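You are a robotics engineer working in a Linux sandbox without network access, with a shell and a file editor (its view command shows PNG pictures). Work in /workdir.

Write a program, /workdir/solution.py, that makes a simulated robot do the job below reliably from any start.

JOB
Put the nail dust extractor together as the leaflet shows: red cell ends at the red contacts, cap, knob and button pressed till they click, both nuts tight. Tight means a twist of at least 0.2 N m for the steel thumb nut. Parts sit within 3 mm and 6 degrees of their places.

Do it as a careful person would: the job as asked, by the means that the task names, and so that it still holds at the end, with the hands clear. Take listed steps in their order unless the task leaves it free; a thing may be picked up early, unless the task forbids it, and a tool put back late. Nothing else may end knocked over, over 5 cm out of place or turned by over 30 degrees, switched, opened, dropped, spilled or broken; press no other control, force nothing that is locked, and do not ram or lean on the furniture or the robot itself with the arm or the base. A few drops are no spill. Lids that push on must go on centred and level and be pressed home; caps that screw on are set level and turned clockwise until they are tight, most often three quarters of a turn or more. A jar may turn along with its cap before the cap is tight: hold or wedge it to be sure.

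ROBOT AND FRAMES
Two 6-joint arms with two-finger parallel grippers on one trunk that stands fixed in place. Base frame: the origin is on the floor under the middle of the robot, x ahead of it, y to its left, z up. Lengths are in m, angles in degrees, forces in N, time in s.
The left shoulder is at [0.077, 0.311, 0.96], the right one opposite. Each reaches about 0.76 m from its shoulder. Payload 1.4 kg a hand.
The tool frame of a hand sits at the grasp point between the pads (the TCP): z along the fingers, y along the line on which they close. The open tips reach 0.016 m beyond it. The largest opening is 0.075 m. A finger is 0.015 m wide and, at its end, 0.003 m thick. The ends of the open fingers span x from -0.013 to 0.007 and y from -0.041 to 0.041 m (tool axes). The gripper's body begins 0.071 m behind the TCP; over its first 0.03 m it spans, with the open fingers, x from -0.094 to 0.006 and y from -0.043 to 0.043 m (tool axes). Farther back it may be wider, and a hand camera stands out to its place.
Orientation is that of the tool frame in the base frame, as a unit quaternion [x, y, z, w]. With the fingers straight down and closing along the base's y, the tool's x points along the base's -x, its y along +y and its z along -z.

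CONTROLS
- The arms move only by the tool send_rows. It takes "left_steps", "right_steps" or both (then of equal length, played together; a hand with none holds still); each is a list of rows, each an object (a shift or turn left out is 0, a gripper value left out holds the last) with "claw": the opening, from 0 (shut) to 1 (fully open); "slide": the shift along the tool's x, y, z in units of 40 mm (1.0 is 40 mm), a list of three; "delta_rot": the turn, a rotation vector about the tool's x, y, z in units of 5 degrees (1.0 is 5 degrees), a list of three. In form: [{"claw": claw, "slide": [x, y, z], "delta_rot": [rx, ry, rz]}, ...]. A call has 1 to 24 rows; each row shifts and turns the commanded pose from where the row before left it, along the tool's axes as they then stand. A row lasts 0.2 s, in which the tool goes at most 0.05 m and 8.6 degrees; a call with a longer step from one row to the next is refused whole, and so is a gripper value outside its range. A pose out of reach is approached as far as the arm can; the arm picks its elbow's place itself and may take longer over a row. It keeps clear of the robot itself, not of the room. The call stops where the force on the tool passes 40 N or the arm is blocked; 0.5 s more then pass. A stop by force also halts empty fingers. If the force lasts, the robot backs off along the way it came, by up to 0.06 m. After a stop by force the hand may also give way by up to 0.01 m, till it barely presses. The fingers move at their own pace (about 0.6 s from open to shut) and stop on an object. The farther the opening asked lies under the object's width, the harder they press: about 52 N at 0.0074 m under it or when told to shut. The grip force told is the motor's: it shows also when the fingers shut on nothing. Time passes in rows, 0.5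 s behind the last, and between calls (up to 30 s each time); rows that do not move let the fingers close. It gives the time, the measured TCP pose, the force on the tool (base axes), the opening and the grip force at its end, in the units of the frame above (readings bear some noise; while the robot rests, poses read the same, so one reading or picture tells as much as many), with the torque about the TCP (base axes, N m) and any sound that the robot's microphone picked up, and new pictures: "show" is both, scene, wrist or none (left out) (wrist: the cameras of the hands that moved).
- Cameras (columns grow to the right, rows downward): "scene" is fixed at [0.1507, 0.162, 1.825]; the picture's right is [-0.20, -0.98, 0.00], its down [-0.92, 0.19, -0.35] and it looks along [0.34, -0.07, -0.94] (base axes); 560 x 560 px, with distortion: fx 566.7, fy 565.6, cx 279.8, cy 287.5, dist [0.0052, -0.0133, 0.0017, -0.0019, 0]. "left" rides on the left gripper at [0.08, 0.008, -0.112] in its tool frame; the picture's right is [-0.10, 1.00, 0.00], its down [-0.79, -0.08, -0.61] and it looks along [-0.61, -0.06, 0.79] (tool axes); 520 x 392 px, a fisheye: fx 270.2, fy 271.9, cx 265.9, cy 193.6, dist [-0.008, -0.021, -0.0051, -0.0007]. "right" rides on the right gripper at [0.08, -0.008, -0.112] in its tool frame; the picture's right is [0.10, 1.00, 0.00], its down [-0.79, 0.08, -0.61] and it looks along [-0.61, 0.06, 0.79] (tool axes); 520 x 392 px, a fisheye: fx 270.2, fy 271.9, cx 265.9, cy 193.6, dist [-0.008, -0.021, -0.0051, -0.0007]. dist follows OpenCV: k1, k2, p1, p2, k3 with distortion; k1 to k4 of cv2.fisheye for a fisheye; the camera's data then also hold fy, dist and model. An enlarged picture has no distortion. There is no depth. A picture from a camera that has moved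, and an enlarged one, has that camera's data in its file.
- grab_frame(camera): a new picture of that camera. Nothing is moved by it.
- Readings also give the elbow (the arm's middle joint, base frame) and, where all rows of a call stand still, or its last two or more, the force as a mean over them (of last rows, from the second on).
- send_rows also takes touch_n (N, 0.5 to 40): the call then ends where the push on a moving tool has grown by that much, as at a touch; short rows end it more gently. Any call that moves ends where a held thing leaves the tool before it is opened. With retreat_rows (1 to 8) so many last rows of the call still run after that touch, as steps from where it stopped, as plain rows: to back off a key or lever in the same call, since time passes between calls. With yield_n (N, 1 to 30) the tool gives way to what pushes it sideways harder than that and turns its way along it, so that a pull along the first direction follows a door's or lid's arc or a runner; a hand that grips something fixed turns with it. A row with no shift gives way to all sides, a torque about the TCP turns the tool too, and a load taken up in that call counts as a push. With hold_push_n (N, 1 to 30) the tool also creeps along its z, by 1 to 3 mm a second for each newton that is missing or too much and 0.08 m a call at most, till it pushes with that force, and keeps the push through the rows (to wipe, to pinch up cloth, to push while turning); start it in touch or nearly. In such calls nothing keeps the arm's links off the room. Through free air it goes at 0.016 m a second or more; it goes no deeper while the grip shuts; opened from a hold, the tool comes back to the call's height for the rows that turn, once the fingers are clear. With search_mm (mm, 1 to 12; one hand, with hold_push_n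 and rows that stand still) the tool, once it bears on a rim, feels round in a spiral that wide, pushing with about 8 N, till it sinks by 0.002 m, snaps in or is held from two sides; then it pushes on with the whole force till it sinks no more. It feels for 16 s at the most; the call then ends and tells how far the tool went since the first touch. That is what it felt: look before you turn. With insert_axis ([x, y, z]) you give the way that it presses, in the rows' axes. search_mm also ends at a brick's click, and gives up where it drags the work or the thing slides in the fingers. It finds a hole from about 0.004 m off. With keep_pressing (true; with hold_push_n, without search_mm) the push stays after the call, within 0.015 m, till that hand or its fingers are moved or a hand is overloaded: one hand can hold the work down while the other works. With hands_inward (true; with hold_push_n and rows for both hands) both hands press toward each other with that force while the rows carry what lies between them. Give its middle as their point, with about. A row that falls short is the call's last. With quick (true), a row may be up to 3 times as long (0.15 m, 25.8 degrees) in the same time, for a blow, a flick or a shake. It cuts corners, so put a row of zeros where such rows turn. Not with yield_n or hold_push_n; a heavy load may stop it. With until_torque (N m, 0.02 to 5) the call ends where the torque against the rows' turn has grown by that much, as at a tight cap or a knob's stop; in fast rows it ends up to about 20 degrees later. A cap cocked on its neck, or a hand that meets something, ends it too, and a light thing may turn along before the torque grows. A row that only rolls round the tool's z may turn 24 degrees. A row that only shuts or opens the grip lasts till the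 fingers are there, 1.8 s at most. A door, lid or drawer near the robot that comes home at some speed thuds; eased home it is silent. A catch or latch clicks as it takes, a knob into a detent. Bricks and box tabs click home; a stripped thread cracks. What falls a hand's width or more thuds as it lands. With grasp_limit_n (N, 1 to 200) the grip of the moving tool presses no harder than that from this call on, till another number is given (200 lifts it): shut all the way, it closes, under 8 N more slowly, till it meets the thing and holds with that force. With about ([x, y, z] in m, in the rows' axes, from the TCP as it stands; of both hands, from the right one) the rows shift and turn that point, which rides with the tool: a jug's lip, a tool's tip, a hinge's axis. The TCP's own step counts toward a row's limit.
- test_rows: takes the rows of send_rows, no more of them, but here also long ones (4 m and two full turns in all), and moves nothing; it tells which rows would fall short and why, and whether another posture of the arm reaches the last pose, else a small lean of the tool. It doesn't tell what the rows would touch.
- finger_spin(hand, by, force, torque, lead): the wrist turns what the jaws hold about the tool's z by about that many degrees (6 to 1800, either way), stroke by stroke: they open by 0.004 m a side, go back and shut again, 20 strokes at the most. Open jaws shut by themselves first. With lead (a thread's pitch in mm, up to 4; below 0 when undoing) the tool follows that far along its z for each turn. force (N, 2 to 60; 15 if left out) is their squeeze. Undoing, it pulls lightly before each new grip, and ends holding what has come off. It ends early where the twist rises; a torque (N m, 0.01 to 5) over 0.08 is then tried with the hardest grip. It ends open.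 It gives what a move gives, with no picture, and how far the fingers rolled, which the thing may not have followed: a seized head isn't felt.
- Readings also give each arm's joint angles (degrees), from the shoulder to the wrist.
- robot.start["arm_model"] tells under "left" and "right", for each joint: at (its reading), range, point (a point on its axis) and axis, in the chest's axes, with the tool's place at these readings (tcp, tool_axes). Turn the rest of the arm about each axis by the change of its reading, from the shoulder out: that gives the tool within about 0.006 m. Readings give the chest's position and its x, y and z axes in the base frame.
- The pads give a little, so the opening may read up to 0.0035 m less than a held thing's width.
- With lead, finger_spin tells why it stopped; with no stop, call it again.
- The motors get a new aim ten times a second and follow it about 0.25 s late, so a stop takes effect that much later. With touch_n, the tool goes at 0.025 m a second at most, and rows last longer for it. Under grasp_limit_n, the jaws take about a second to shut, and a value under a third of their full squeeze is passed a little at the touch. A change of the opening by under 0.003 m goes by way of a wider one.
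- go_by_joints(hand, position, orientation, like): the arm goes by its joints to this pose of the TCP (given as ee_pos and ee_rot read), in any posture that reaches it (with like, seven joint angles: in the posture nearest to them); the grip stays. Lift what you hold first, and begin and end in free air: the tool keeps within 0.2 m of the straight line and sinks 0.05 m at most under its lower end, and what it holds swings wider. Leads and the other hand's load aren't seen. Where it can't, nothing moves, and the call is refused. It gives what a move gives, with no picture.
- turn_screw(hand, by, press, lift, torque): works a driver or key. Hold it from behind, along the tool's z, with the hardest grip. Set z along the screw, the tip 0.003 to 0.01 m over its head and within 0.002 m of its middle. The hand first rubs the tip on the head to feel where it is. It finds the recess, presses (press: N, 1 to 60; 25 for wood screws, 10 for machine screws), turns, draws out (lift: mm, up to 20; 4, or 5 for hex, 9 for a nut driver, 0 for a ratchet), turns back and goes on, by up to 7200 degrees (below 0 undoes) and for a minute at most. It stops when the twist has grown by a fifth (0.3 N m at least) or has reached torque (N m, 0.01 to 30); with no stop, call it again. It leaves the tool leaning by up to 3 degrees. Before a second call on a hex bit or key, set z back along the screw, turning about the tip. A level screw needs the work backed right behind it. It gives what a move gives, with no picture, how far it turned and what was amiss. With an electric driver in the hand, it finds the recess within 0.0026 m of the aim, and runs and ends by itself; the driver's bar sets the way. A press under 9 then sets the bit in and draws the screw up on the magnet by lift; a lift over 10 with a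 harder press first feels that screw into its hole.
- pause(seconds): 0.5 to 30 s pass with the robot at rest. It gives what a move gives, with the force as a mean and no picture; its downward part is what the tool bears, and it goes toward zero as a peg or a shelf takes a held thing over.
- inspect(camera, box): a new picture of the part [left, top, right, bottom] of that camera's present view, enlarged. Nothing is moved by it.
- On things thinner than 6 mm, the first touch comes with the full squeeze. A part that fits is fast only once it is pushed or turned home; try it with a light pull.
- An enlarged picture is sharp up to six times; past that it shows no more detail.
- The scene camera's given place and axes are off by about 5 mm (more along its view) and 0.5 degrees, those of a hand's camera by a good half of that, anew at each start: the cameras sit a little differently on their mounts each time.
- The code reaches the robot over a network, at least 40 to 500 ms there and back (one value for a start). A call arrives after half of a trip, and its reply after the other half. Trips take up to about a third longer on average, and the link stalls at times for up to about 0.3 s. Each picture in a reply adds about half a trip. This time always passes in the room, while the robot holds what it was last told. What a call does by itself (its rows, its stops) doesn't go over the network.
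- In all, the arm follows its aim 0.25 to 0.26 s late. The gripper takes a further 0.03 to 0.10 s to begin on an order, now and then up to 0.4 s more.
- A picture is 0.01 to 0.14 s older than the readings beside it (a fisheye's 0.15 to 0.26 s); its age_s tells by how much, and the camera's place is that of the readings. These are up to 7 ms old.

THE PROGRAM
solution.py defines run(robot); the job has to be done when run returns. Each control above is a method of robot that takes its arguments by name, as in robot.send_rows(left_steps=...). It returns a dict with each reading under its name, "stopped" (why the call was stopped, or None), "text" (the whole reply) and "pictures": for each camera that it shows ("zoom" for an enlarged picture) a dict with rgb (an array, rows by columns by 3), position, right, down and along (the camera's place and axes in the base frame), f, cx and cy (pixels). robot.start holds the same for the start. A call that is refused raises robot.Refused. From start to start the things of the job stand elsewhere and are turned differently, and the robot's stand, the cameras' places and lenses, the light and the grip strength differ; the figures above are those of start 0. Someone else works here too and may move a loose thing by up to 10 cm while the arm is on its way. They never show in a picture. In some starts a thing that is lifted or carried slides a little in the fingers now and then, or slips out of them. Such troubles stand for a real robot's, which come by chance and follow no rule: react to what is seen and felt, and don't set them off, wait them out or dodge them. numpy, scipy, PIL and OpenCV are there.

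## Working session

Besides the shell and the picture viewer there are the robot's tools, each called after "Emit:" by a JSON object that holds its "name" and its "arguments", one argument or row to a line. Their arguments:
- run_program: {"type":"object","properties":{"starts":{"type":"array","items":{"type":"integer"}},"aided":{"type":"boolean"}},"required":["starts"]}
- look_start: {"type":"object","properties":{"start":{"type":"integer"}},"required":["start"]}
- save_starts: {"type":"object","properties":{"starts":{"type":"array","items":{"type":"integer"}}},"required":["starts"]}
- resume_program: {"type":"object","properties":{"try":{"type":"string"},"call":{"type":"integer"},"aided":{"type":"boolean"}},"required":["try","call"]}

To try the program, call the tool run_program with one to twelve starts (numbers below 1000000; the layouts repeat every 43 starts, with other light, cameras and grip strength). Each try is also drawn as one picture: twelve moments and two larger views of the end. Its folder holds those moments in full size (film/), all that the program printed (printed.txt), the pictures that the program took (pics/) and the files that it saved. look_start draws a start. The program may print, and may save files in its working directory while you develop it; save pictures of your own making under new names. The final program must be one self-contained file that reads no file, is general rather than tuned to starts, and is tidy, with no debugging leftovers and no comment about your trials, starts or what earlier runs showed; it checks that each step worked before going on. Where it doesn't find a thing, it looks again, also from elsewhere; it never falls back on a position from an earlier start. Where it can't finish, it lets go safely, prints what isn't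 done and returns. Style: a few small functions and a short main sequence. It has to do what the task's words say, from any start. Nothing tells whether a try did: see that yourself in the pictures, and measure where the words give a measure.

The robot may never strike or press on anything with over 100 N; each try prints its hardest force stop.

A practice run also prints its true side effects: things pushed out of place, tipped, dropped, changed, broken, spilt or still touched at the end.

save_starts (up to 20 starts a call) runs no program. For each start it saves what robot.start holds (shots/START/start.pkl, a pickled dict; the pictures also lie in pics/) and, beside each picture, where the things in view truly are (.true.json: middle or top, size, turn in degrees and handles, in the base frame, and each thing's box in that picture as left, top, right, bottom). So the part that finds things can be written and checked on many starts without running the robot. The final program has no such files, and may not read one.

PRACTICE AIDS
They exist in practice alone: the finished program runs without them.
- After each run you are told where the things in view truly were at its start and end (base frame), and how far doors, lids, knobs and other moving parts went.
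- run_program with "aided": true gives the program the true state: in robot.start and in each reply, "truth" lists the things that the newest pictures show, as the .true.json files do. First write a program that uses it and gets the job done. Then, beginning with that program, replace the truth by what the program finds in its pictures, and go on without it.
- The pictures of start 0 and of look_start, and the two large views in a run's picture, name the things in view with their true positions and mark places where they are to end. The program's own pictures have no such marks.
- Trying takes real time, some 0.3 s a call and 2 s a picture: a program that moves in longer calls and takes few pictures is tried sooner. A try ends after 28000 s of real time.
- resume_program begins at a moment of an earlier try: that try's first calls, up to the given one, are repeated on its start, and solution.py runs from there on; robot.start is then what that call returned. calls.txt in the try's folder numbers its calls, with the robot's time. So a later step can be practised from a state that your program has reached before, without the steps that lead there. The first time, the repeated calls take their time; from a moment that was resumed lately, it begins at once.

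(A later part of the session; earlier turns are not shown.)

Emit:
{"name": "run_program", "arguments": {
  "starts": [1000,1001,1002,1003,1004,1005,1006,1007,1008,1009,1010,1011]
}}

```text
start 1000: the program ran to its end; ended at 1956 s after 950 calls; force stops 0; side effects: none; picture: runs/027_start1000/film.png
truly, at the start (base frame, m): extractor housing middle [0.367, 0.07, 0.798], turned -92.0 degrees; fan motor middle [0.456, 0.539, 0.763], turned 80.0 degrees; fan wheel middle [0.336, 0.426, 0.755], turned -156.0 degrees; battery cell middle [0.4, -0.145, 0.753], turned -90.0 degrees; battery cell middle [0.274, -0.152, 0.747], turned 6.0 degrees; wrist rest middle [0.366, -0.358, 0.764], turned -153.0 degrees; filter frame middle [0.526, 0.283, 0.756], turned -90.0 degrees; pleated filter middle [0.576, 0.495, 0.752], turned -30.0 degrees; pleated filter middle [0.557, -0.353, 0.751], turned 80.0 degrees; copper grille middle [0.526, -0.143, 0.758], turned -90.0 degrees; rubber washer middle [0.279, 0.319, 0.744], turned 22.0 degrees; rubber washer middle [0.276, -0.098, 0.744], turned 173.0 degrees; yellow fan cap middle [0.416, 0.273, 0.752], turned 32.0 degrees; speed knob middle [0.366, 0.243, 0.754], turned -126.0 degrees; power button middle [0.333, 0.327, 0.753], turned -67.0 degrees; steel thumb nut middle [0.4, -0.065, 0.752], turned 90.0 degrees
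truly, at the end (base frame, m): extractor housing middle [0.368, 0.07, 0.798], turned -92.0 degrees; fan motor middle [0.412, 0.07, 0.775], turned 88.0 degrees; fan wheel middle [0.413, 0.069, 0.781], turned 151.0 degrees; battery cell middle [0.301, 0.072, 0.784], turned -92.0 degrees; battery cell middle [0.278, 0.073, 0.784], turned 88.0 degrees; wrist rest middle [0.29, 0.072, 0.793], turned -91.0 degrees; filter frame middle [0.413, 0.07, 0.814], turned -91.0 degrees; pleated filter middle [0.414, 0.104, 0.816], turned -91.0 degrees; pleated filter middle [0.413, 0.035, 0.816], turned 89.0 degrees; copper grille middle [0.413, 0.069, 0.828], turned -91.0 degrees; rubber washer middle [0.41, -0.005, 0.832], turned -82.0 degrees; rubber washer middle [0.415, 0.142, 0.832], turned -143.0 degrees; yellow fan cap middle [0.412, 0.07, 0.796], turned -1.0 degrees; speed knob middle [0.288, 0.004, 0.781], turned -159.0 degrees; power button middle [0.292, 0.142, 0.779], turned -113.0 degrees; steel thumb nut middle [0.415, 0.143, 0.843], turned 153.0 degrees
The extractor is put together.

start 1001: the program ran to its end; ended at 7349 s after 4363 calls; force stops 0; side effects: none; picture: runs/027_start1001/film.png
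truly, at the start (base frame, m): extractor housing middle [0.563, 0.12, 0.798], turned -90.0 degrees; fan motor middle [0.539, 0.578, 0.763], turned 78.0 degrees; fan wheel middle [0.449, 0.439, 0.755], turned -43.0 degrees; battery cell middle [0.5, -0.095, 0.753], turned -90.0 degrees; battery cell middle [0.432, -0.144, 0.753], turned -98.0 degrees; wrist rest middle [0.482, -0.243, 0.767], turned -6.0 degrees; filter frame middle [0.626, 0.333, 0.756], turned -90.0 degrees; pleated filter middle [0.69, 0.542, 0.751], turned -120.0 degrees; pleated filter middle [0.639, -0.268, 0.754], turned 108.0 degrees; copper grille middle [0.621, -0.072, 0.758], turned -168.0 degrees; rubber washer middle [0.385, 0.282, 0.744], turned -161.0 degrees; rubber washer middle [0.44, 0.323, 0.75], turned -173.0 degrees; yellow fan cap middle [0.518, 0.288, 0.752], turned 90.0 degrees; speed knob middle [0.494, 0.24, 0.754], turned -114.0 degrees; power button middle [0.38, 0.076, 0.747], turned -45.0 degrees; steel thumb nut middle [0.484, -0.031, 0.752], turned 166.0 degrees
truly, at the end (base frame, m): extractor housing middle [0.535, 0.151, 0.798], turned -87.0 degrees; fan motor middle [0.579, 0.154, 0.775], turned 93.0 degrees; fan wheel middle [0.578, 0.154, 0.781], turned -51.0 degrees; battery cell middle [0.468, 0.147, 0.784], turned -87.0 degrees; battery cell middle [0.445, 0.146, 0.784], turned 93.0 degrees; wrist rest middle [0.457, 0.147, 0.793], turned 93.0 degrees; filter frame middle [0.58, 0.153, 0.814], turned -87.0 degrees; pleated filter middle [0.582, 0.118, 0.816], turned -87.0 degrees; pleated filter middle [0.578, 0.188, 0.816], turned 93.0 degrees; copper grille middle [0.579, 0.154, 0.828], turned -87.0 degrees; rubber washer middle [0.583, 0.08, 0.832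], turned -157.0 degrees; rubber washer middle [0.576, 0.227, 0.832], turned 175.0 degrees; speed knob middle [0.461, 0.078, 0.781], turned -155.0 degrees; power button middle [0.453, 0.216, 0.779], turned -26.0 degrees; steel thumb nut middle [0.465, -0.032, 0.752], turned 159.0 degrees; steel thumb nut middle [0.576, 0.227, 0.843], turned 165.0 degrees
The nut needs another try: the hand is far from its place.
The nut needs another try: the nut does not go in.
The nut needs another try: the nut does not go in.
The nut needs another try: the nut does not go in.
The nut needs another try: the nut does not go in.
The nut needs another try: the nut does not go in.
The nut needs another try: the nut does not go in.
The nut needs another try: the nut does not go in.
The nut needs another try: the nut does not go in.
The nut needs another try: the nut does not go in.
The nut needs another try: the nut does not go in.
The nut needs another try: the left arm was stopped: stopped in row 8 (left hand): the held thing left the tool; the commanded pose is now the measured one.
The nut needs another try: the nut does not go in.
The nut needs another try: the nut does not go in.
The nut needs another try: the nut does not go in.
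The nut needs another try: the nut has slipped out of the fingers.
The nut needs another try: the hand is far from its place.
The nut needs another try: the hand is far from its place.
Stopped, as the nut could not be fitted. Not done: nut, nut.

start 1002: the program ran to its end; ended at 2349 s after 1233 calls; force stops 0; side effects: none; picture: runs/027_start1002/film.png
truly, at the start (base frame, m): extractor housing middle [0.413, -0.03, 0.798], turned -90.0 degrees; fan motor middle [0.226, 0.131, 0.763], turned 98.0 degrees; fan wheel middle [0.282, 0.366, 0.754], turned 2.0 degrees; battery cell middle [0.364, -0.252, 0.753], turned -26.0 degrees; battery cell middle [0.241, -0.227, 0.75], turned -148.0 degrees; wrist rest middle [0.302, -0.374, 0.767], turned 5.0 degrees; filter frame middle [0.476, 0.183, 0.756], turned -90.0 degrees; pleated filter middle [0.497, 0.383, 0.752], turned 18.0 degrees; pleated filter middle [0.545, -0.439, 0.752], turned 87.0 degrees; copper grille middle [0.476, -0.243, 0.758], turned -90.0 degrees; rubber washer middle [0.248, 0.027, 0.747], turned 130.0 degrees; rubber washer middle [0.332, 0.092, 0.75], turned -62.0 degrees; yellow fan cap middle [0.379, 0.172, 0.752], turned 84.0 degrees; speed knob middle [0.299, 0.155, 0.754], turned -109.0 degrees; power button middle [0.262, 0.205, 0.753], turned -88.0 degrees; steel thumb nut middle [0.35, -0.165, 0.752], turned 90.0 degrees
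truly, at the end (base frame, m): extractor housing middle [0.417, -0.003, 0.798], turned -102.0 degrees; fan motor middle [0.46, -0.012, 0.775], turned -12.0 degrees; fan wheel middle [0.46, -0.012, 0.781], turned -117.0 degrees; battery cell middle [0.328, 0.015, 0.784], turned 78.0 degrees; battery cell middle [0.352, 0.01, 0.784], turned -102.0 degrees; wrist rest middle [0.34, 0.013, 0.793], turned 77.0 degrees; filter frame middle [0.46, -0.014, 0.814], turned -102.0 degrees; pleated filter middle [0.452, -0.049, 0.816], turned 78.0 degrees; pleated filter middle [0.467, 0.019, 0.816], turned 78.0 degrees; copper grille middle [0.46, -0.013, 0.828], turned -102.0 degrees; rubber washer middle [0.445, -0.086, 0.832], turned 148.0 degrees; rubber washer middle [0.476, 0.059, 0.832], turned -72.0 degrees; yellow fan cap middle [0.46, -0.012, 0.796], turned 43.0 degrees; speed knob middle [0.326, -0.055, 0.781], turned -123.0 degrees; power button middle [0.355, 0.08, 0.779], turned -71.0 degrees; steel thumb nut middle [0.476, 0.06, 0.843], turned 132.0 degrees
The motor needs another try: the right arm was stopped: out of reach.
The nut needs another try: the hand is far from its place.
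The nut needs another try: the hand does not get to its place.
The nut needs another try: the housing is not seen.
The nut needs another try: the housing is not seen.
The nut needs another try: the housing is not seen.
The nut needs another try: the housing is not seen.
The nut needs another try: the housing is not seen.
The nut needs another try: the housing is not seen.
The nut needs another try: the housing is not seen.
The nut needs another try: the housing is not seen.
The nut needs another try: the housing is not seen.
The nut needs another try: the housing is not seen.
The nut needs another try: the housing is not seen.
The nut needs another try: the housing is not seen.
The nut needs another try: the housing is not seen.
The nut needs another try: the housing is not seen.
The nut needs another try: the housing is not seen.
The nut needs another try: the housing is not seen.
The nut needs another try: the housing is not seen.
The nut needs another try: the housing is not seen.
The nut needs another try: the housing is not seen.
The nut needs another try: the housing is not seen.
Stopped, as the nut could not be fitted. Not done: nut, nut.

start 1003: the program ran to its end; ended at 3893 s after 1994 calls; force stops 0; side effects: none; picture: runs/027_start1003/film.png
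truly, at the start (base frame, m): extractor housing middle [0.463, 0.07, 0.798], turned -90.0 degrees; fan motor middle [0.278, 0.322, 0.763], turned 118.0 degrees; fan wheel middle [0.327, 0.523, 0.749], turned 157.0 degrees; battery cell middle [0.4, -0.145, 0.753], turned -90.0 degrees; battery cell middle [0.299, -0.135, 0.751], turned 12.0 degrees; wrist rest middle [0.408, -0.345, 0.764], turned -2.0 degrees; filter frame middle [0.526, 0.283, 0.756], turned -90.0 degrees; pleated filter middle [0.497, 0.494, 0.752], turned -23.0 degrees; pleated filter middle [0.606, -0.304, 0.754], turned 123.0 degrees; copper grille middle [0.526, -0.143, 0.758], turned -90.0 degrees; rubber washer middle [0.259, -0.02, 0.744], turned -114.0 degrees; rubber washer middle [0.318, -0.075, 0.75], turned -31.0 degrees; yellow fan cap middle [0.418, 0.238, 0.752], turned 90.0 degrees; speed knob middle [0.373, 0.238, 0.754], turned 90.0 degrees; power button middle [0.275, 0.268, 0.747], turned 98.0 degrees; steel thumb nut middle [0.409, -0.067, 0.752], turned 21.0 degrees
truly, at the end (base frame, m): extractor housing middle [0.542, 0.225, 0.798], turned -61.0 degrees; fan motor middle [0.581, 0.247, 0.775], turned -151.0 degrees; fan wheel middle [0.582, 0.246, 0.781], turned 79.0 degrees; battery cell middle [0.465, 0.181, 0.784], turned 119.0 degrees; battery cell middle [0.485, 0.192, 0.784], turned -61.0 degrees; wrist rest middle [0.474, 0.186, 0.793], turned 119.0 degrees; filter frame middle [0.582, 0.247, 0.814], turned -61.0 degrees; pleated filter middle [0.565, 0.278, 0.816], turned -61.0 degrees; pleated filter middle [0.599, 0.216, 0.816], turned 119.0 degrees; copper grille middle [0.582, 0.246, 0.828], turned -61.0 degrees; rubber washer middle [0.545, 0.312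, 0.832], turned -23.0 degrees; rubber washer middle [0.617, 0.183, 0.832], turned 21.0 degrees; yellow fan cap middle [0.581, 0.247, 0.796], turned 91.0 degrees; speed knob middle [0.508, 0.127, 0.781], turned 89.0 degrees; power button middle [0.441, 0.247, 0.779], turned 157.0 degrees; steel thumb nut middle [0.545, 0.312, 0.843], turned 82.0 degrees
The nut needs another try: the housing is not seen.
The nut needs another try: the housing is not seen.
The nut needs another try: the housing is not seen.
The nut needs another try: the housing is not seen.
The nut needs another try: the housing is not seen.
The nut needs another try: the housing is not seen.
The extractor is put together.

start 1004: the program ran to its end; ended at 4052 s after 2171 calls; force stops 0; side effects: none; picture: runs/027_start1004/film.png
truly, at the start (base frame, m): extractor housing middle [0.52, -0.005, 0.798], turned -91.0 degrees; fan motor middle [0.334, 0.291, 0.763], turned 3.0 degrees; fan wheel middle [0.437, 0.413, 0.75], turned -177.0 degrees; battery cell middle [0.454, -0.219, 0.753], turned -91.0 degrees; battery cell middle [0.376, -0.244, 0.753], turned -48.0 degrees; wrist rest middle [0.668, -0.394, 0.765], turned 1.0 degrees; filter frame middle [0.586, 0.207, 0.756], turned -91.0 degrees; pleated filter middle [0.625, 0.405, 0.752], turned -48.0 degrees; pleated filter middle [0.53, -0.407, 0.753], turned -108.0 degrees; copper grille middle [0.571, -0.2, 0.758], turned 79.0 degrees; rubber washer middle [0.34, -0.03, 0.744], turned -148.0 degrees; rubber washer middle [0.488, 0.222, 0.75], turned 109.0 degrees; yellow fan cap middle [0.483, 0.12, 0.752], turned 136.0 degrees; speed knob middle [0.417, 0.204, 0.754], turned 31.0 degrees; power button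 middle [0.334, 0.125, 0.747], turned -120.0 degrees; steel thumb nut middle [0.456, -0.139, 0.752], turned 89.0 degrees
truly, at the end (base frame, m): extractor housing middle [0.508, -0.01, 0.798], turned -98.0 degrees; fan motor middle [0.552, -0.016, 0.775], turned 82.0 degrees; fan wheel middle [0.552, -0.017, 0.781], turned 93.0 degrees; battery cell middle [0.442, -0.001, 0.784], turned -98.0 degrees; battery cell middle [0.42, 0.002, 0.784], turned 82.0 degrees; wrist rest middle [0.431, 0.0, 0.793], turned 82.0 degrees; filter frame middle [0.552, -0.017, 0.814], turned -98.0 degrees; pleated filter middle [0.555, 0.018, 0.816], turned -97.0 degrees; pleated filter middle [0.548, -0.051, 0.816], turned -98.0 degrees; copper grille middle [0.552, -0.017, 0.828], turned 83.0 degrees; rubber washer middle [0.543, -0.09, 0.832], turned -174.0 degrees; rubber washer middle [0.563, 0.057, 0.832], turned 87.0 degrees; yellow fan cap middle [0.552, -0.016, 0.796], turned 131.0 degrees; speed knob middle [0.422, -0.068, 0.781], turned -3.0 degrees; power button middle [0.44, 0.068, 0.779], turned -125.0 degrees; steel thumb nut middle [0.562, 0.057, 0.843], turned 97.0 degrees
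The frame needs another try: the hand is far from its place.
The nut needs another try: the hand is far from its place.
The nut needs another try: the hand does not get to its place.
A stroke has failed: the hand does not get to its place.
A stroke has failed: the hand does not get to its place.
The extractor is put together.

start 1005: the program ran to its end; ended at 1175 s after 646 calls; force stops 0; side effects: none; picture: runs/027_start1005/film.png
truly, at the start (base frame, m): extractor housing middle [0.413, -0.03, 0.798], turned -90.0 degrees; fan motor middle [0.386, 0.406, 0.763], turned -175.0 degrees; fan wheel middle [0.274, 0.326, 0.755], turned 58.0 degrees; battery cell middle [0.35, -0.245, 0.753], turned -90.0 degrees; battery cell middle [0.239, -0.275, 0.75], turned -29.0 degrees; wrist rest middle [0.289, -0.414, 0.765], turned 165.0 degrees; filter frame middle [0.476, 0.183, 0.756], turned -90.0 degrees; pleated filter middle [0.478, 0.418, 0.751], turned -152.0 degrees; pleated filter middle [0.456, -0.406, 0.754], turned -87.0 degrees; copper grille middle [0.458, -0.218, 0.758], turned -84.0 degrees; rubber washer middle [0.248, -0.003, 0.747], turned -137.0 degrees; rubber washer middle [0.282, 0.142, 0.75], turned 173.0 degrees; yellow fan cap middle [0.43, 0.077, 0.752], turned 90.0 degrees; speed knob middle [0.366, 0.192, 0.754], turned -32.0 degrees; power button middle [0.25, 0.185, 0.75], turned 105.0 degrees; steel thumb nut middle [0.35, -0.165, 0.752], turned 90.0 degrees
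truly, at the end (base frame, m): extractor housing middle [0.57, -0.094, 0.798], turned -117.0 degrees; fan motor middle [0.61, -0.114, 0.775], turned 152.0 degrees; fan wheel middle [0.609, -0.113, 0.781], turned -81.0 degrees; battery cell middle [0.49, -0.052, 0.784], turned 63.0 degrees; battery cell middle [0.51, -0.063, 0.784], turned -117.0 degrees; wrist rest middle [0.289, -0.414, 0.765], turned 165.0 degrees; filter frame middle [0.476, 0.183, 0.756], turned -90.0 degrees; pleated filter middle [0.478, 0.418, 0.751], turned -152.0 degrees; pleated filter middle [0.456, -0.406, 0.754], turned -87.0 degrees; copper grille middle [0.461, -0.245, 0.758], turned -101.0 degrees; rubber washer middle [0.248, -0.003, 0.747], turned -137.0 degrees; rubber washer middle [0.282, 0.142, 0.75], turned 173.0 degrees; yellow fan cap middle [0.61, -0.114, 0.796], turned 108.0 degrees; speed knob middle [0.469, -0.119, 0.781], turned -103.0 degrees; power button middle [0.374, 0.117, 0.753], turned 112.0 degrees; steel thumb nut middle [0.35, -0.165, 0.752], turned 90.0 degrees
The button needs another try: the hand is far from its place.
The button needs another try: the housing is not seen.
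The button needs another try: the housing is not seen.
The button needs another try: the housing is not seen.
The button needs another try: the housing is not seen.
The button needs another try: the housing is not seen.
The button needs another try: the housing is not seen.
The button needs another try: the housing is not seen.
The button needs another try: the housing is not seen.
The button needs another try: the housing is not seen.
The button needs another try: the housing is not seen.
The button needs another try: the housing is not seen.
The button needs another try: the housing is not seen.
The button needs another try: the housing is not seen.
The button needs another try: the housing is not seen.
The button needs another try: the housing is not seen.
The button needs another try: the housing is not seen.
The button needs another try: the housing is not seen.
The button needs another try: the housing is not seen.
The button needs another try: the housing is not seen.
The button needs another try: the housing is not seen.
The button needs another try: the housing is not seen.
Stopped, as the button could not be fitted. Not done: button, wrist rest, frame, filter, filter, grille, washer, washer, nut, nut.

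start 1006: the program ran to its end; ended at 1692 s after 909 calls; force stops 0; side effects: none; picture: runs/027_start1006/film.png
truly, at the start (base frame, m): extractor housing middle [0.525, 0.026, 0.798], turned 85.0 degrees; fan motor middle [0.418, 0.245, 0.769], turned -90.0 degrees; fan wheel middle [0.412, 0.424, 0.751], turned 166.0 degrees; battery cell middle [0.461, -0.199, 0.753], turned 138.0 degrees; battery cell middle [0.361, -0.181, 0.753], turned -152.0 degrees; wrist rest middle [0.555, -0.327, 0.767], turned 1.0 degrees; filter frame middle [0.576, 0.233, 0.756], turned -90.0 degrees; pleated filter middle [0.556, 0.395, 0.754], turned -108.0 degrees; pleated filter middle [0.675, -0.359, 0.753], turned -145.0 degrees; copper grille middle [0.576, -0.193, 0.758], turned -90.0 degrees; rubber washer middle [0.319, 0.291, 0.744], turned 171.0 degrees; rubber washer middle [0.359, 0.326, 0.75], turned -91.0 degrees; yellow fan cap middle [0.457, 0.182, 0.752], turned 94.0 degrees; speed knob middle [0.423, 0.188, 0.754], turned 90.0 degrees; power button middle [0.365, 0.081, 0.753], turned 38.0 degrees; steel thumb nut middle [0.45, -0.115, 0.752], turned 90.0 degrees
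truly, at the end (base frame, m): extractor housing middle [0.507, 0.017, 0.798], turned 77.0 degrees; fan motor middle [0.464, 0.027, 0.775], turned -103.0 degrees; fan wheel middle [0.464, 0.026, 0.781], turned 115.0 degrees; battery cell middle [0.46, -0.199, 0.753], turned 138.0 degrees; battery cell middle [0.36, -0.18, 0.753], turned -150.0 degrees; wrist rest middle [0.554, -0.327, 0.767], turned 1.0 degrees; filter frame middle [0.575, 0.233, 0.756], turned -90.0 degrees; pleated filter middle [0.555, 0.395, 0.754], turned -108.0 degrees; pleated filter middle [0.675, -0.359, 0.752], turned -144.0 degrees; copper grille middle [0.575, -0.193, 0.758], turned -90.0 degrees; rubber washer middle [0.319, 0.291, 0.744], turned 171.0 degrees; rubber washer middle [0.358, 0.326, 0.75], turned -91.0 degrees; yellow fan cap middle [0.464, 0.027, 0.796], turned 65.0 degrees; speed knob middle [0.422, 0.188, 0.754], turned 90.0 degrees; power button middle [0.364, 0.081, 0.753], turned 38.0 degrees; steel thumb nut middle [0.449, -0.115, 0.752], turned 90.0 degrees
Stopped, as the cell could not be fitted. Not done: cell, cell, knob, button, wrist rest, frame, filter, filter, grille, washer, washer, nut, nut.

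start 1007: the program ran to its end; ended at 2155 s after 1150 calls; force stops 0; side effects: none; picture: runs/027_start1007/film.png
truly, at the start (base frame, m): extractor housing middle [0.429, -0.072, 0.798], turned -90.0 degrees; fan motor middle [0.302, 0.172, 0.769], turned 54.0 degrees; fan wheel middle [0.29, 0.298, 0.755], turned -90.0 degrees; battery cell middle [0.365, -0.286, 0.753], turned -90.0 degrees; battery cell middle [0.23, -0.227, 0.747], turned 45.0 degrees; wrist rest middle [0.299, -0.375, 0.767], turned -6.0 degrees; filter frame middle [0.493, 0.141, 0.756], turned -90.0 degrees; pleated filter middle [0.445, 0.327, 0.753], turned 174.0 degrees; pleated filter middle [0.503, -0.512, 0.751], turned -36.0 degrees; copper grille middle [0.491, -0.285, 0.758], turned -90.0 degrees; rubber washer middle [0.242, 0.132, 0.744], turned 22.0 degrees; rubber washer middle [0.395, 0.051, 0.75], turned 76.0 degrees; yellow fan cap middle [0.385, 0.097, 0.752], turned 90.0 degrees; speed knob middle [0.316, 0.104, 0.754], turned -95.0 degrees; power button middle [0.251, 0.037, 0.747], turned -8.0 degrees; steel thumb nut middle [0.361, -0.227, 0.752], turned 160.0 degrees
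truly, at the end (base frame, m): extractor housing middle [0.43, -0.072, 0.798], turned -90.0 degrees; fan motor middle [0.475, -0.072, 0.775], turned 0.0 degrees; fan wheel middle [0.475, -0.072, 0.781], turned 152.0 degrees; battery cell middle [0.34, -0.071, 0.784], turned 90.0 degrees; battery cell middle [0.363, -0.072, 0.784], turned -90.0 degrees; wrist rest middle [0.352, -0.071, 0.793], turned 89.0 degrees; filter frame middle [0.475, -0.072, 0.814], turned -91.0 degrees; pleated filter middle [0.475, -0.106, 0.816], turned 89.0 degrees; pleated filter middle [0.475, -0.038, 0.816], turned -91.0 degrees; copper grille middle [0.475, -0.072, 0.828], turned -91.0 degrees; rubber washer middle [0.474, -0.146, 0.832], turned -24.0 degrees; rubber washer middle [0.475, 0.002, 0.832], turned 104.0 degrees; yellow fan cap middle [0.475, -0.072, 0.796], turned 59.0 degrees; speed knob middle [0.352, -0.14, 0.781], turned -111.0 degrees; power button middle [0.352, -0.002, 0.779], turned 22.0 degrees; steel thumb nut middle [0.475, 0.002, 0.843], turned -159.0 degrees
The frame needs another try: the left arm was stopped: stopped in row 10 (left hand): the held thing left the tool; the commanded pose is now the measured one.
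The extractor is put together.

start 1008: the program ran to its end; ended at 2442 s after 1069 calls; force stops 0; side effects: none; picture: runs/027_start1008/film.png
truly, at the start (base frame, m): extractor housing middle [0.413, 0.02, 0.798], turned -90.0 degrees; fan motor middle [0.236, 0.12, 0.766], turned -118.0 degrees; fan wheel middle [0.258, 0.294, 0.755], turned -5.0 degrees; battery cell middle [0.33, -0.224, 0.753], turned 139.0 degrees; battery cell middle [0.231, -0.179, 0.747], turned 30.0 degrees; wrist rest middle [0.276, -0.372, 0.765], turned -88.0 degrees; filter frame middle [0.476, 0.233, 0.756], turned -90.0 degrees; pleated filter middle [0.461, 0.42, 0.753], turned -47.0 degrees; pleated filter middle [0.45, -0.423, 0.751], turned -150.0 degrees; copper grille middle [0.505, -0.168, 0.758], turned 89.0 degrees; rubber washer middle [0.226, 0.004, 0.744], turned -133.0 degrees; rubber washer middle [0.361, 0.306, 0.75], turned -133.0 degrees; yellow fan cap middle [0.368, 0.188, 0.752], turned 90.0 degrees; speed knob middle [0.333, 0.14, 0.754], turned -177.0 degrees; power button middle [0.264, 0.214, 0.753], turned 169.0 degrees; steel thumb nut middle [0.35, -0.115, 0.752], turned 90.0 degrees
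truly, at the end (base frame, m): extractor housing middle [0.414, 0.02, 0.798], turned -90.0 degrees; fan motor middle [0.459, 0.02, 0.775], turned -180.0 degrees; fan wheel middle [0.458, 0.021, 0.781], turned -103.0 degrees; battery cell middle [0.324, 0.02, 0.784], turned 90.0 degrees; battery cell middle [0.347, 0.019, 0.784], turned -90.0 degrees; wrist rest middle [0.336, 0.02, 0.793], turned 90.0 degrees; filter frame middle [0.459, 0.021, 0.814], turned -90.0 degrees; pleated filter middle [0.459, 0.055, 0.816], turned -90.0 degrees; pleated filter middle [0.46, -0.013, 0.816], turned -90.0 degrees; copper grille middle [0.459, 0.019, 0.828], turned 90.0 degrees; rubber washer middle [0.459, -0.054, 0.832], turned 169.0 degrees; rubber washer middle [0.459, 0.094, 0.832], turned 169.0 degrees; yellow fan cap middle [0.459, 0.02, 0.796], turned 91.0 degrees; speed knob middle [0.336, -0.049, 0.781], turned 167.0 degrees; power button middle [0.336, 0.089, 0.779], turned 80.0 degrees; steel thumb nut middle [0.459, 0.094, 0.843], turned 140.0 degrees
The extractor is put together.

start 1009: the program ran to its end; ended at 2106 s after 1050 calls; force stops 0; side effects: none; picture: runs/027_start1009/film.png
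truly, at the start (base frame, m): extractor housing middle [0.413, 0.07, 0.798], turned -90.0 degrees; fan motor middle [0.283, 0.506, 0.763], turned 61.0 degrees; fan wheel middle [0.318, 0.401, 0.755], turned -90.0 degrees; battery cell middle [0.35, -0.145, 0.753], turned -90.0 degrees; battery cell middle [0.239, -0.2, 0.75], turned -23.0 degrees; wrist rest middle [0.296, -0.286, 0.767], turned 151.0 degrees; filter frame middle [0.476, 0.283, 0.756], turned -90.0 degrees; pleated filter middle [0.522, 0.497, 0.752], turned 41.0 degrees; pleated filter middle [0.547, -0.28, 0.754], turned 104.0 degrees; copper grille middle [0.476, -0.143, 0.758], turned -90.0 degrees; rubber washer middle [0.366, 0.525, 0.744], turned -173.0 degrees; rubber washer middle [0.229, 0.215, 0.744], turned 131.0 degrees; yellow fan cap middle [0.381, 0.28, 0.752], turned -159.0 degrees; speed knob middle [0.328, 0.181, 0.754], turned -106.0 degrees; power button middle [0.299, 0.295, 0.753], turned -136.0 degrees; steel thumb nut middle [0.35, -0.065, 0.752], turned 90.0 degrees
truly, at the end (base frame, m): extractor housing middle [0.414, 0.07, 0.798], turned -90.0 degrees; fan motor middle [0.458, 0.071, 0.775], turned 0.0 degrees; fan wheel middle [0.458, 0.072, 0.781], turned -105.0 degrees; battery cell middle [0.324, 0.071, 0.784], turned 90.0 degrees; battery cell middle [0.347, 0.071, 0.784], turned -91.0 degrees; wrist rest middle [0.336, 0.071, 0.793], turned -90.0 degrees; filter frame middle [0.458, 0.07, 0.814], turned -90.0 degrees; pleated filter middle [0.459, 0.104, 0.816], turned 90.0 degrees; pleated filter middle [0.459, 0.035, 0.816], turned 90.0 degrees; copper grille middle [0.458, 0.069, 0.828], turned -90.0 degrees; rubber washer middle [0.458, 0.144, 0.832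], turned 142.0 degrees; rubber washer middle [0.458, -0.003, 0.832], turned -77.0 degrees; yellow fan cap middle [0.458, 0.071, 0.796], turned 170.0 degrees; speed knob middle [0.335, 0.001, 0.781], turned -62.0 degrees; power button middle [0.336, 0.139, 0.779], turned -153.0 degrees; steel thumb nut middle [0.459, 0.144, 0.843], turned 136.0 degrees
The cell needs another try: the hand does not get to its place.
The extractor is put together.

start 1010: the program ran to its end; ended at 2854 s after 1366 calls; force stops 0; side effects: none; picture: runs/027_start1010/film.png
truly, at the start (base frame, m): extractor housing middle [0.363, -0.03, 0.798], turned -90.0 degrees; fan motor middle [0.195, 0.145, 0.767], turned 98.0 degrees; fan wheel middle [0.259, 0.384, 0.751], turned -1.0 degrees; battery cell middle [0.3, -0.245, 0.753], turned -90.0 degrees; battery cell middle [0.258, -0.212, 0.753], turned 95.0 degrees; wrist rest middle [0.349, -0.447, 0.764], turned 8.0 degrees; filter frame middle [0.426, 0.183, 0.756], turned -90.0 degrees; pleated filter middle [0.495, 0.326, 0.754], turned -82.0 degrees; pleated filter middle [0.459, -0.406, 0.754], turned 7.0 degrees; copper grille middle [0.426, -0.243, 0.758], turned -90.0 degrees; rubber washer middle [0.196, -0.172, 0.744], turned -56.0 degrees; rubber washer middle [0.337, 0.324, 0.75], turned 47.0 degrees; yellow fan cap middle [0.318, 0.138, 0.752], turned 90.0 degrees; speed knob middle [0.273, 0.138, 0.754], turned 90.0 degrees; power button middle [0.195, 0.056, 0.748], turned 91.0 degrees; steel thumb nut middle [0.3, -0.165, 0.752], turned 90.0 degrees
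truly, at the end (base frame, m): extractor housing middle [0.364, -0.03, 0.798], turned -90.0 degrees; fan motor middle [0.408, -0.03, 0.775], turned 90.0 degrees; fan wheel middle [0.408, -0.029, 0.781], turned -105.0 degrees; battery cell middle [0.297, -0.03, 0.784], turned -90.0 degrees; battery cell middle [0.274, -0.03, 0.784], turned 90.0 degrees; wrist rest middle [0.286, -0.03, 0.793], turned 90.0 degrees; filter frame middle [0.409, -0.029, 0.814], turned -90.0 degrees; pleated filter middle [0.409, 0.006, 0.816], turned -90.0 degrees; pleated filter middle [0.407, -0.065, 0.816], turned 90.0 degrees; copper grille middle [0.408, -0.029, 0.828], turned -90.0 degrees; rubber washer middle [0.408, -0.104, 0.832], turned -75.0 degrees; rubber washer middle [0.408, 0.043, 0.832], turned 16.0 degrees; yellow fan cap middle [0.408, -0.03, 0.796], turned 76.0 degrees; speed knob middle [0.286, -0.099, 0.781], turned 59.0 degrees; power button middle [0.286, 0.039, 0.779], turned 146.0 degrees; steel thumb nut middle [0.409, -0.104, 0.843], turned 168.0 degrees
The button needs another try: the button is not between the fingers.
The button needs another try: the button is not between the fingers.
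The frame needs another try: the left arm was stopped: stopped in row 10 (left hand): the held thing left the tool; the commanded pose is now the measured one.
The nut needs another try: the left arm was stopped: stopped in row 8 (left hand): the held thing left the tool; the commanded pose is now the measured one.
The nut needs another try: the hand does not get to its place.
The extractor is put together.

start 1011: the program ran to its end; ended at 7169 s after 4667 calls; force stops 0; side effects: none; picture: runs/027_start1011/film.png
truly, at the start (base frame, m): extractor housing middle [0.463, 0.07, 0.798], turned -90.0 degrees; fan motor middle [0.318, 0.352, 0.769], turned -175.0 degrees; fan wheel middle [0.375, 0.466, 0.754], turned -138.0 degrees; battery cell middle [0.4, -0.145, 0.753], turned -90.0 degrees; battery cell middle [0.257, -0.219, 0.747], turned -81.0 degrees; wrist rest middle [0.307, -0.32, 0.765], turned 64.0 degrees; filter frame middle [0.526, 0.283, 0.756], turned -90.0 degrees; pleated filter middle [0.558, 0.464, 0.753], turned -112.0 degrees; pleated filter middle [0.559, -0.316, 0.754], turned -111.0 degrees; copper grille middle [0.526, -0.143, 0.758], turned -90.0 degrees; rubber washer middle [0.299, 0.259, 0.744], turned 152.0 degrees; rubber washer middle [0.689, 0.317, 0.744], turned -59.0 degrees; yellow fan cap middle [0.416, 0.255, 0.752], turned -170.0 degrees; speed knob middle [0.351, 0.262, 0.754], turned 172.0 degrees; power button middle [0.275, 0.207, 0.747], turned 16.0 degrees; steel thumb nut middle [0.387, -0.084, 0.752], turned -32.0 degrees
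truly, at the end (base frame, m): extractor housing middle [0.46, 0.118, 0.798], turned -91.0 degrees; fan motor middle [0.505, 0.117, 0.775], turned 89.0 degrees; fan wheel middle [0.505, 0.117, 0.781], turned 151.0 degrees; battery cell middle [0.394, 0.12, 0.784], turned -91.0 degrees; battery cell middle [0.371, 0.121, 0.784], turned 89.0 degrees; wrist rest middle [0.382, 0.121, 0.793], turned 89.0 degrees; filter frame middle [0.505, 0.118, 0.814], turned -91.0 degrees; pleated filter middle [0.506, 0.153, 0.816], turned -91.0 degrees; pleated filter middle [0.504, 0.084, 0.816], turned -91.0 degrees; copper grille middle [0.505, 0.118, 0.828], turned -91.0 degrees; rubber washer middle [0.503, 0.043, 0.832], turned 122.0 degrees; rubber washer middle [0.507, 0.191, 0.832], turned -83.0 degrees; yellow fan cap middle [0.505, 0.117, 0.796], turned 159.0 degrees; speed knob middle [0.38, 0.051, 0.781], turned 141.0 degrees; power button middle [0.384, 0.189, 0.779], turned 28.0 degrees; steel thumb nut middle [0.507, 0.191, 0.843], turned 19.0 degrees
The nut needs another try: the hand is far from its place.
The nut needs another try: the left arm was stopped: stopped in row 13 (left hand): the held thing left the tool; the commanded pose is now the measured one.
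The nut needs another try: the nut does not go in.
The nut needs another try: the nut does not go in.
The nut needs another try: the nut does not go in.
The nut needs another try: the nut does not go in.
The nut needs another try: the nut does not go in.
The nut needs another try: the nut does not go in.
The nut needs another try: the nut does not go in.
The nut needs another try: the nut does not go in.
The nut needs another try: the nut does not go in.
The nut needs another try: the nut does not go in.
The nut needs another try: the nut does not go in.
The nut needs another try: the nut does not go in.
The nut needs another try: the nut does not go in.
The nut needs another try: the nut does not go in.
The nut needs another try: the nut does not go in.
The nut needs another try: the nut does not go in.
The nut needs another try: the nut does not go in.
The nut needs another try: the nut does not go in.
The nut needs another try: the nut does not go in.
Stopped, as the nut could not be fitted. Not done: nut, nut.
```

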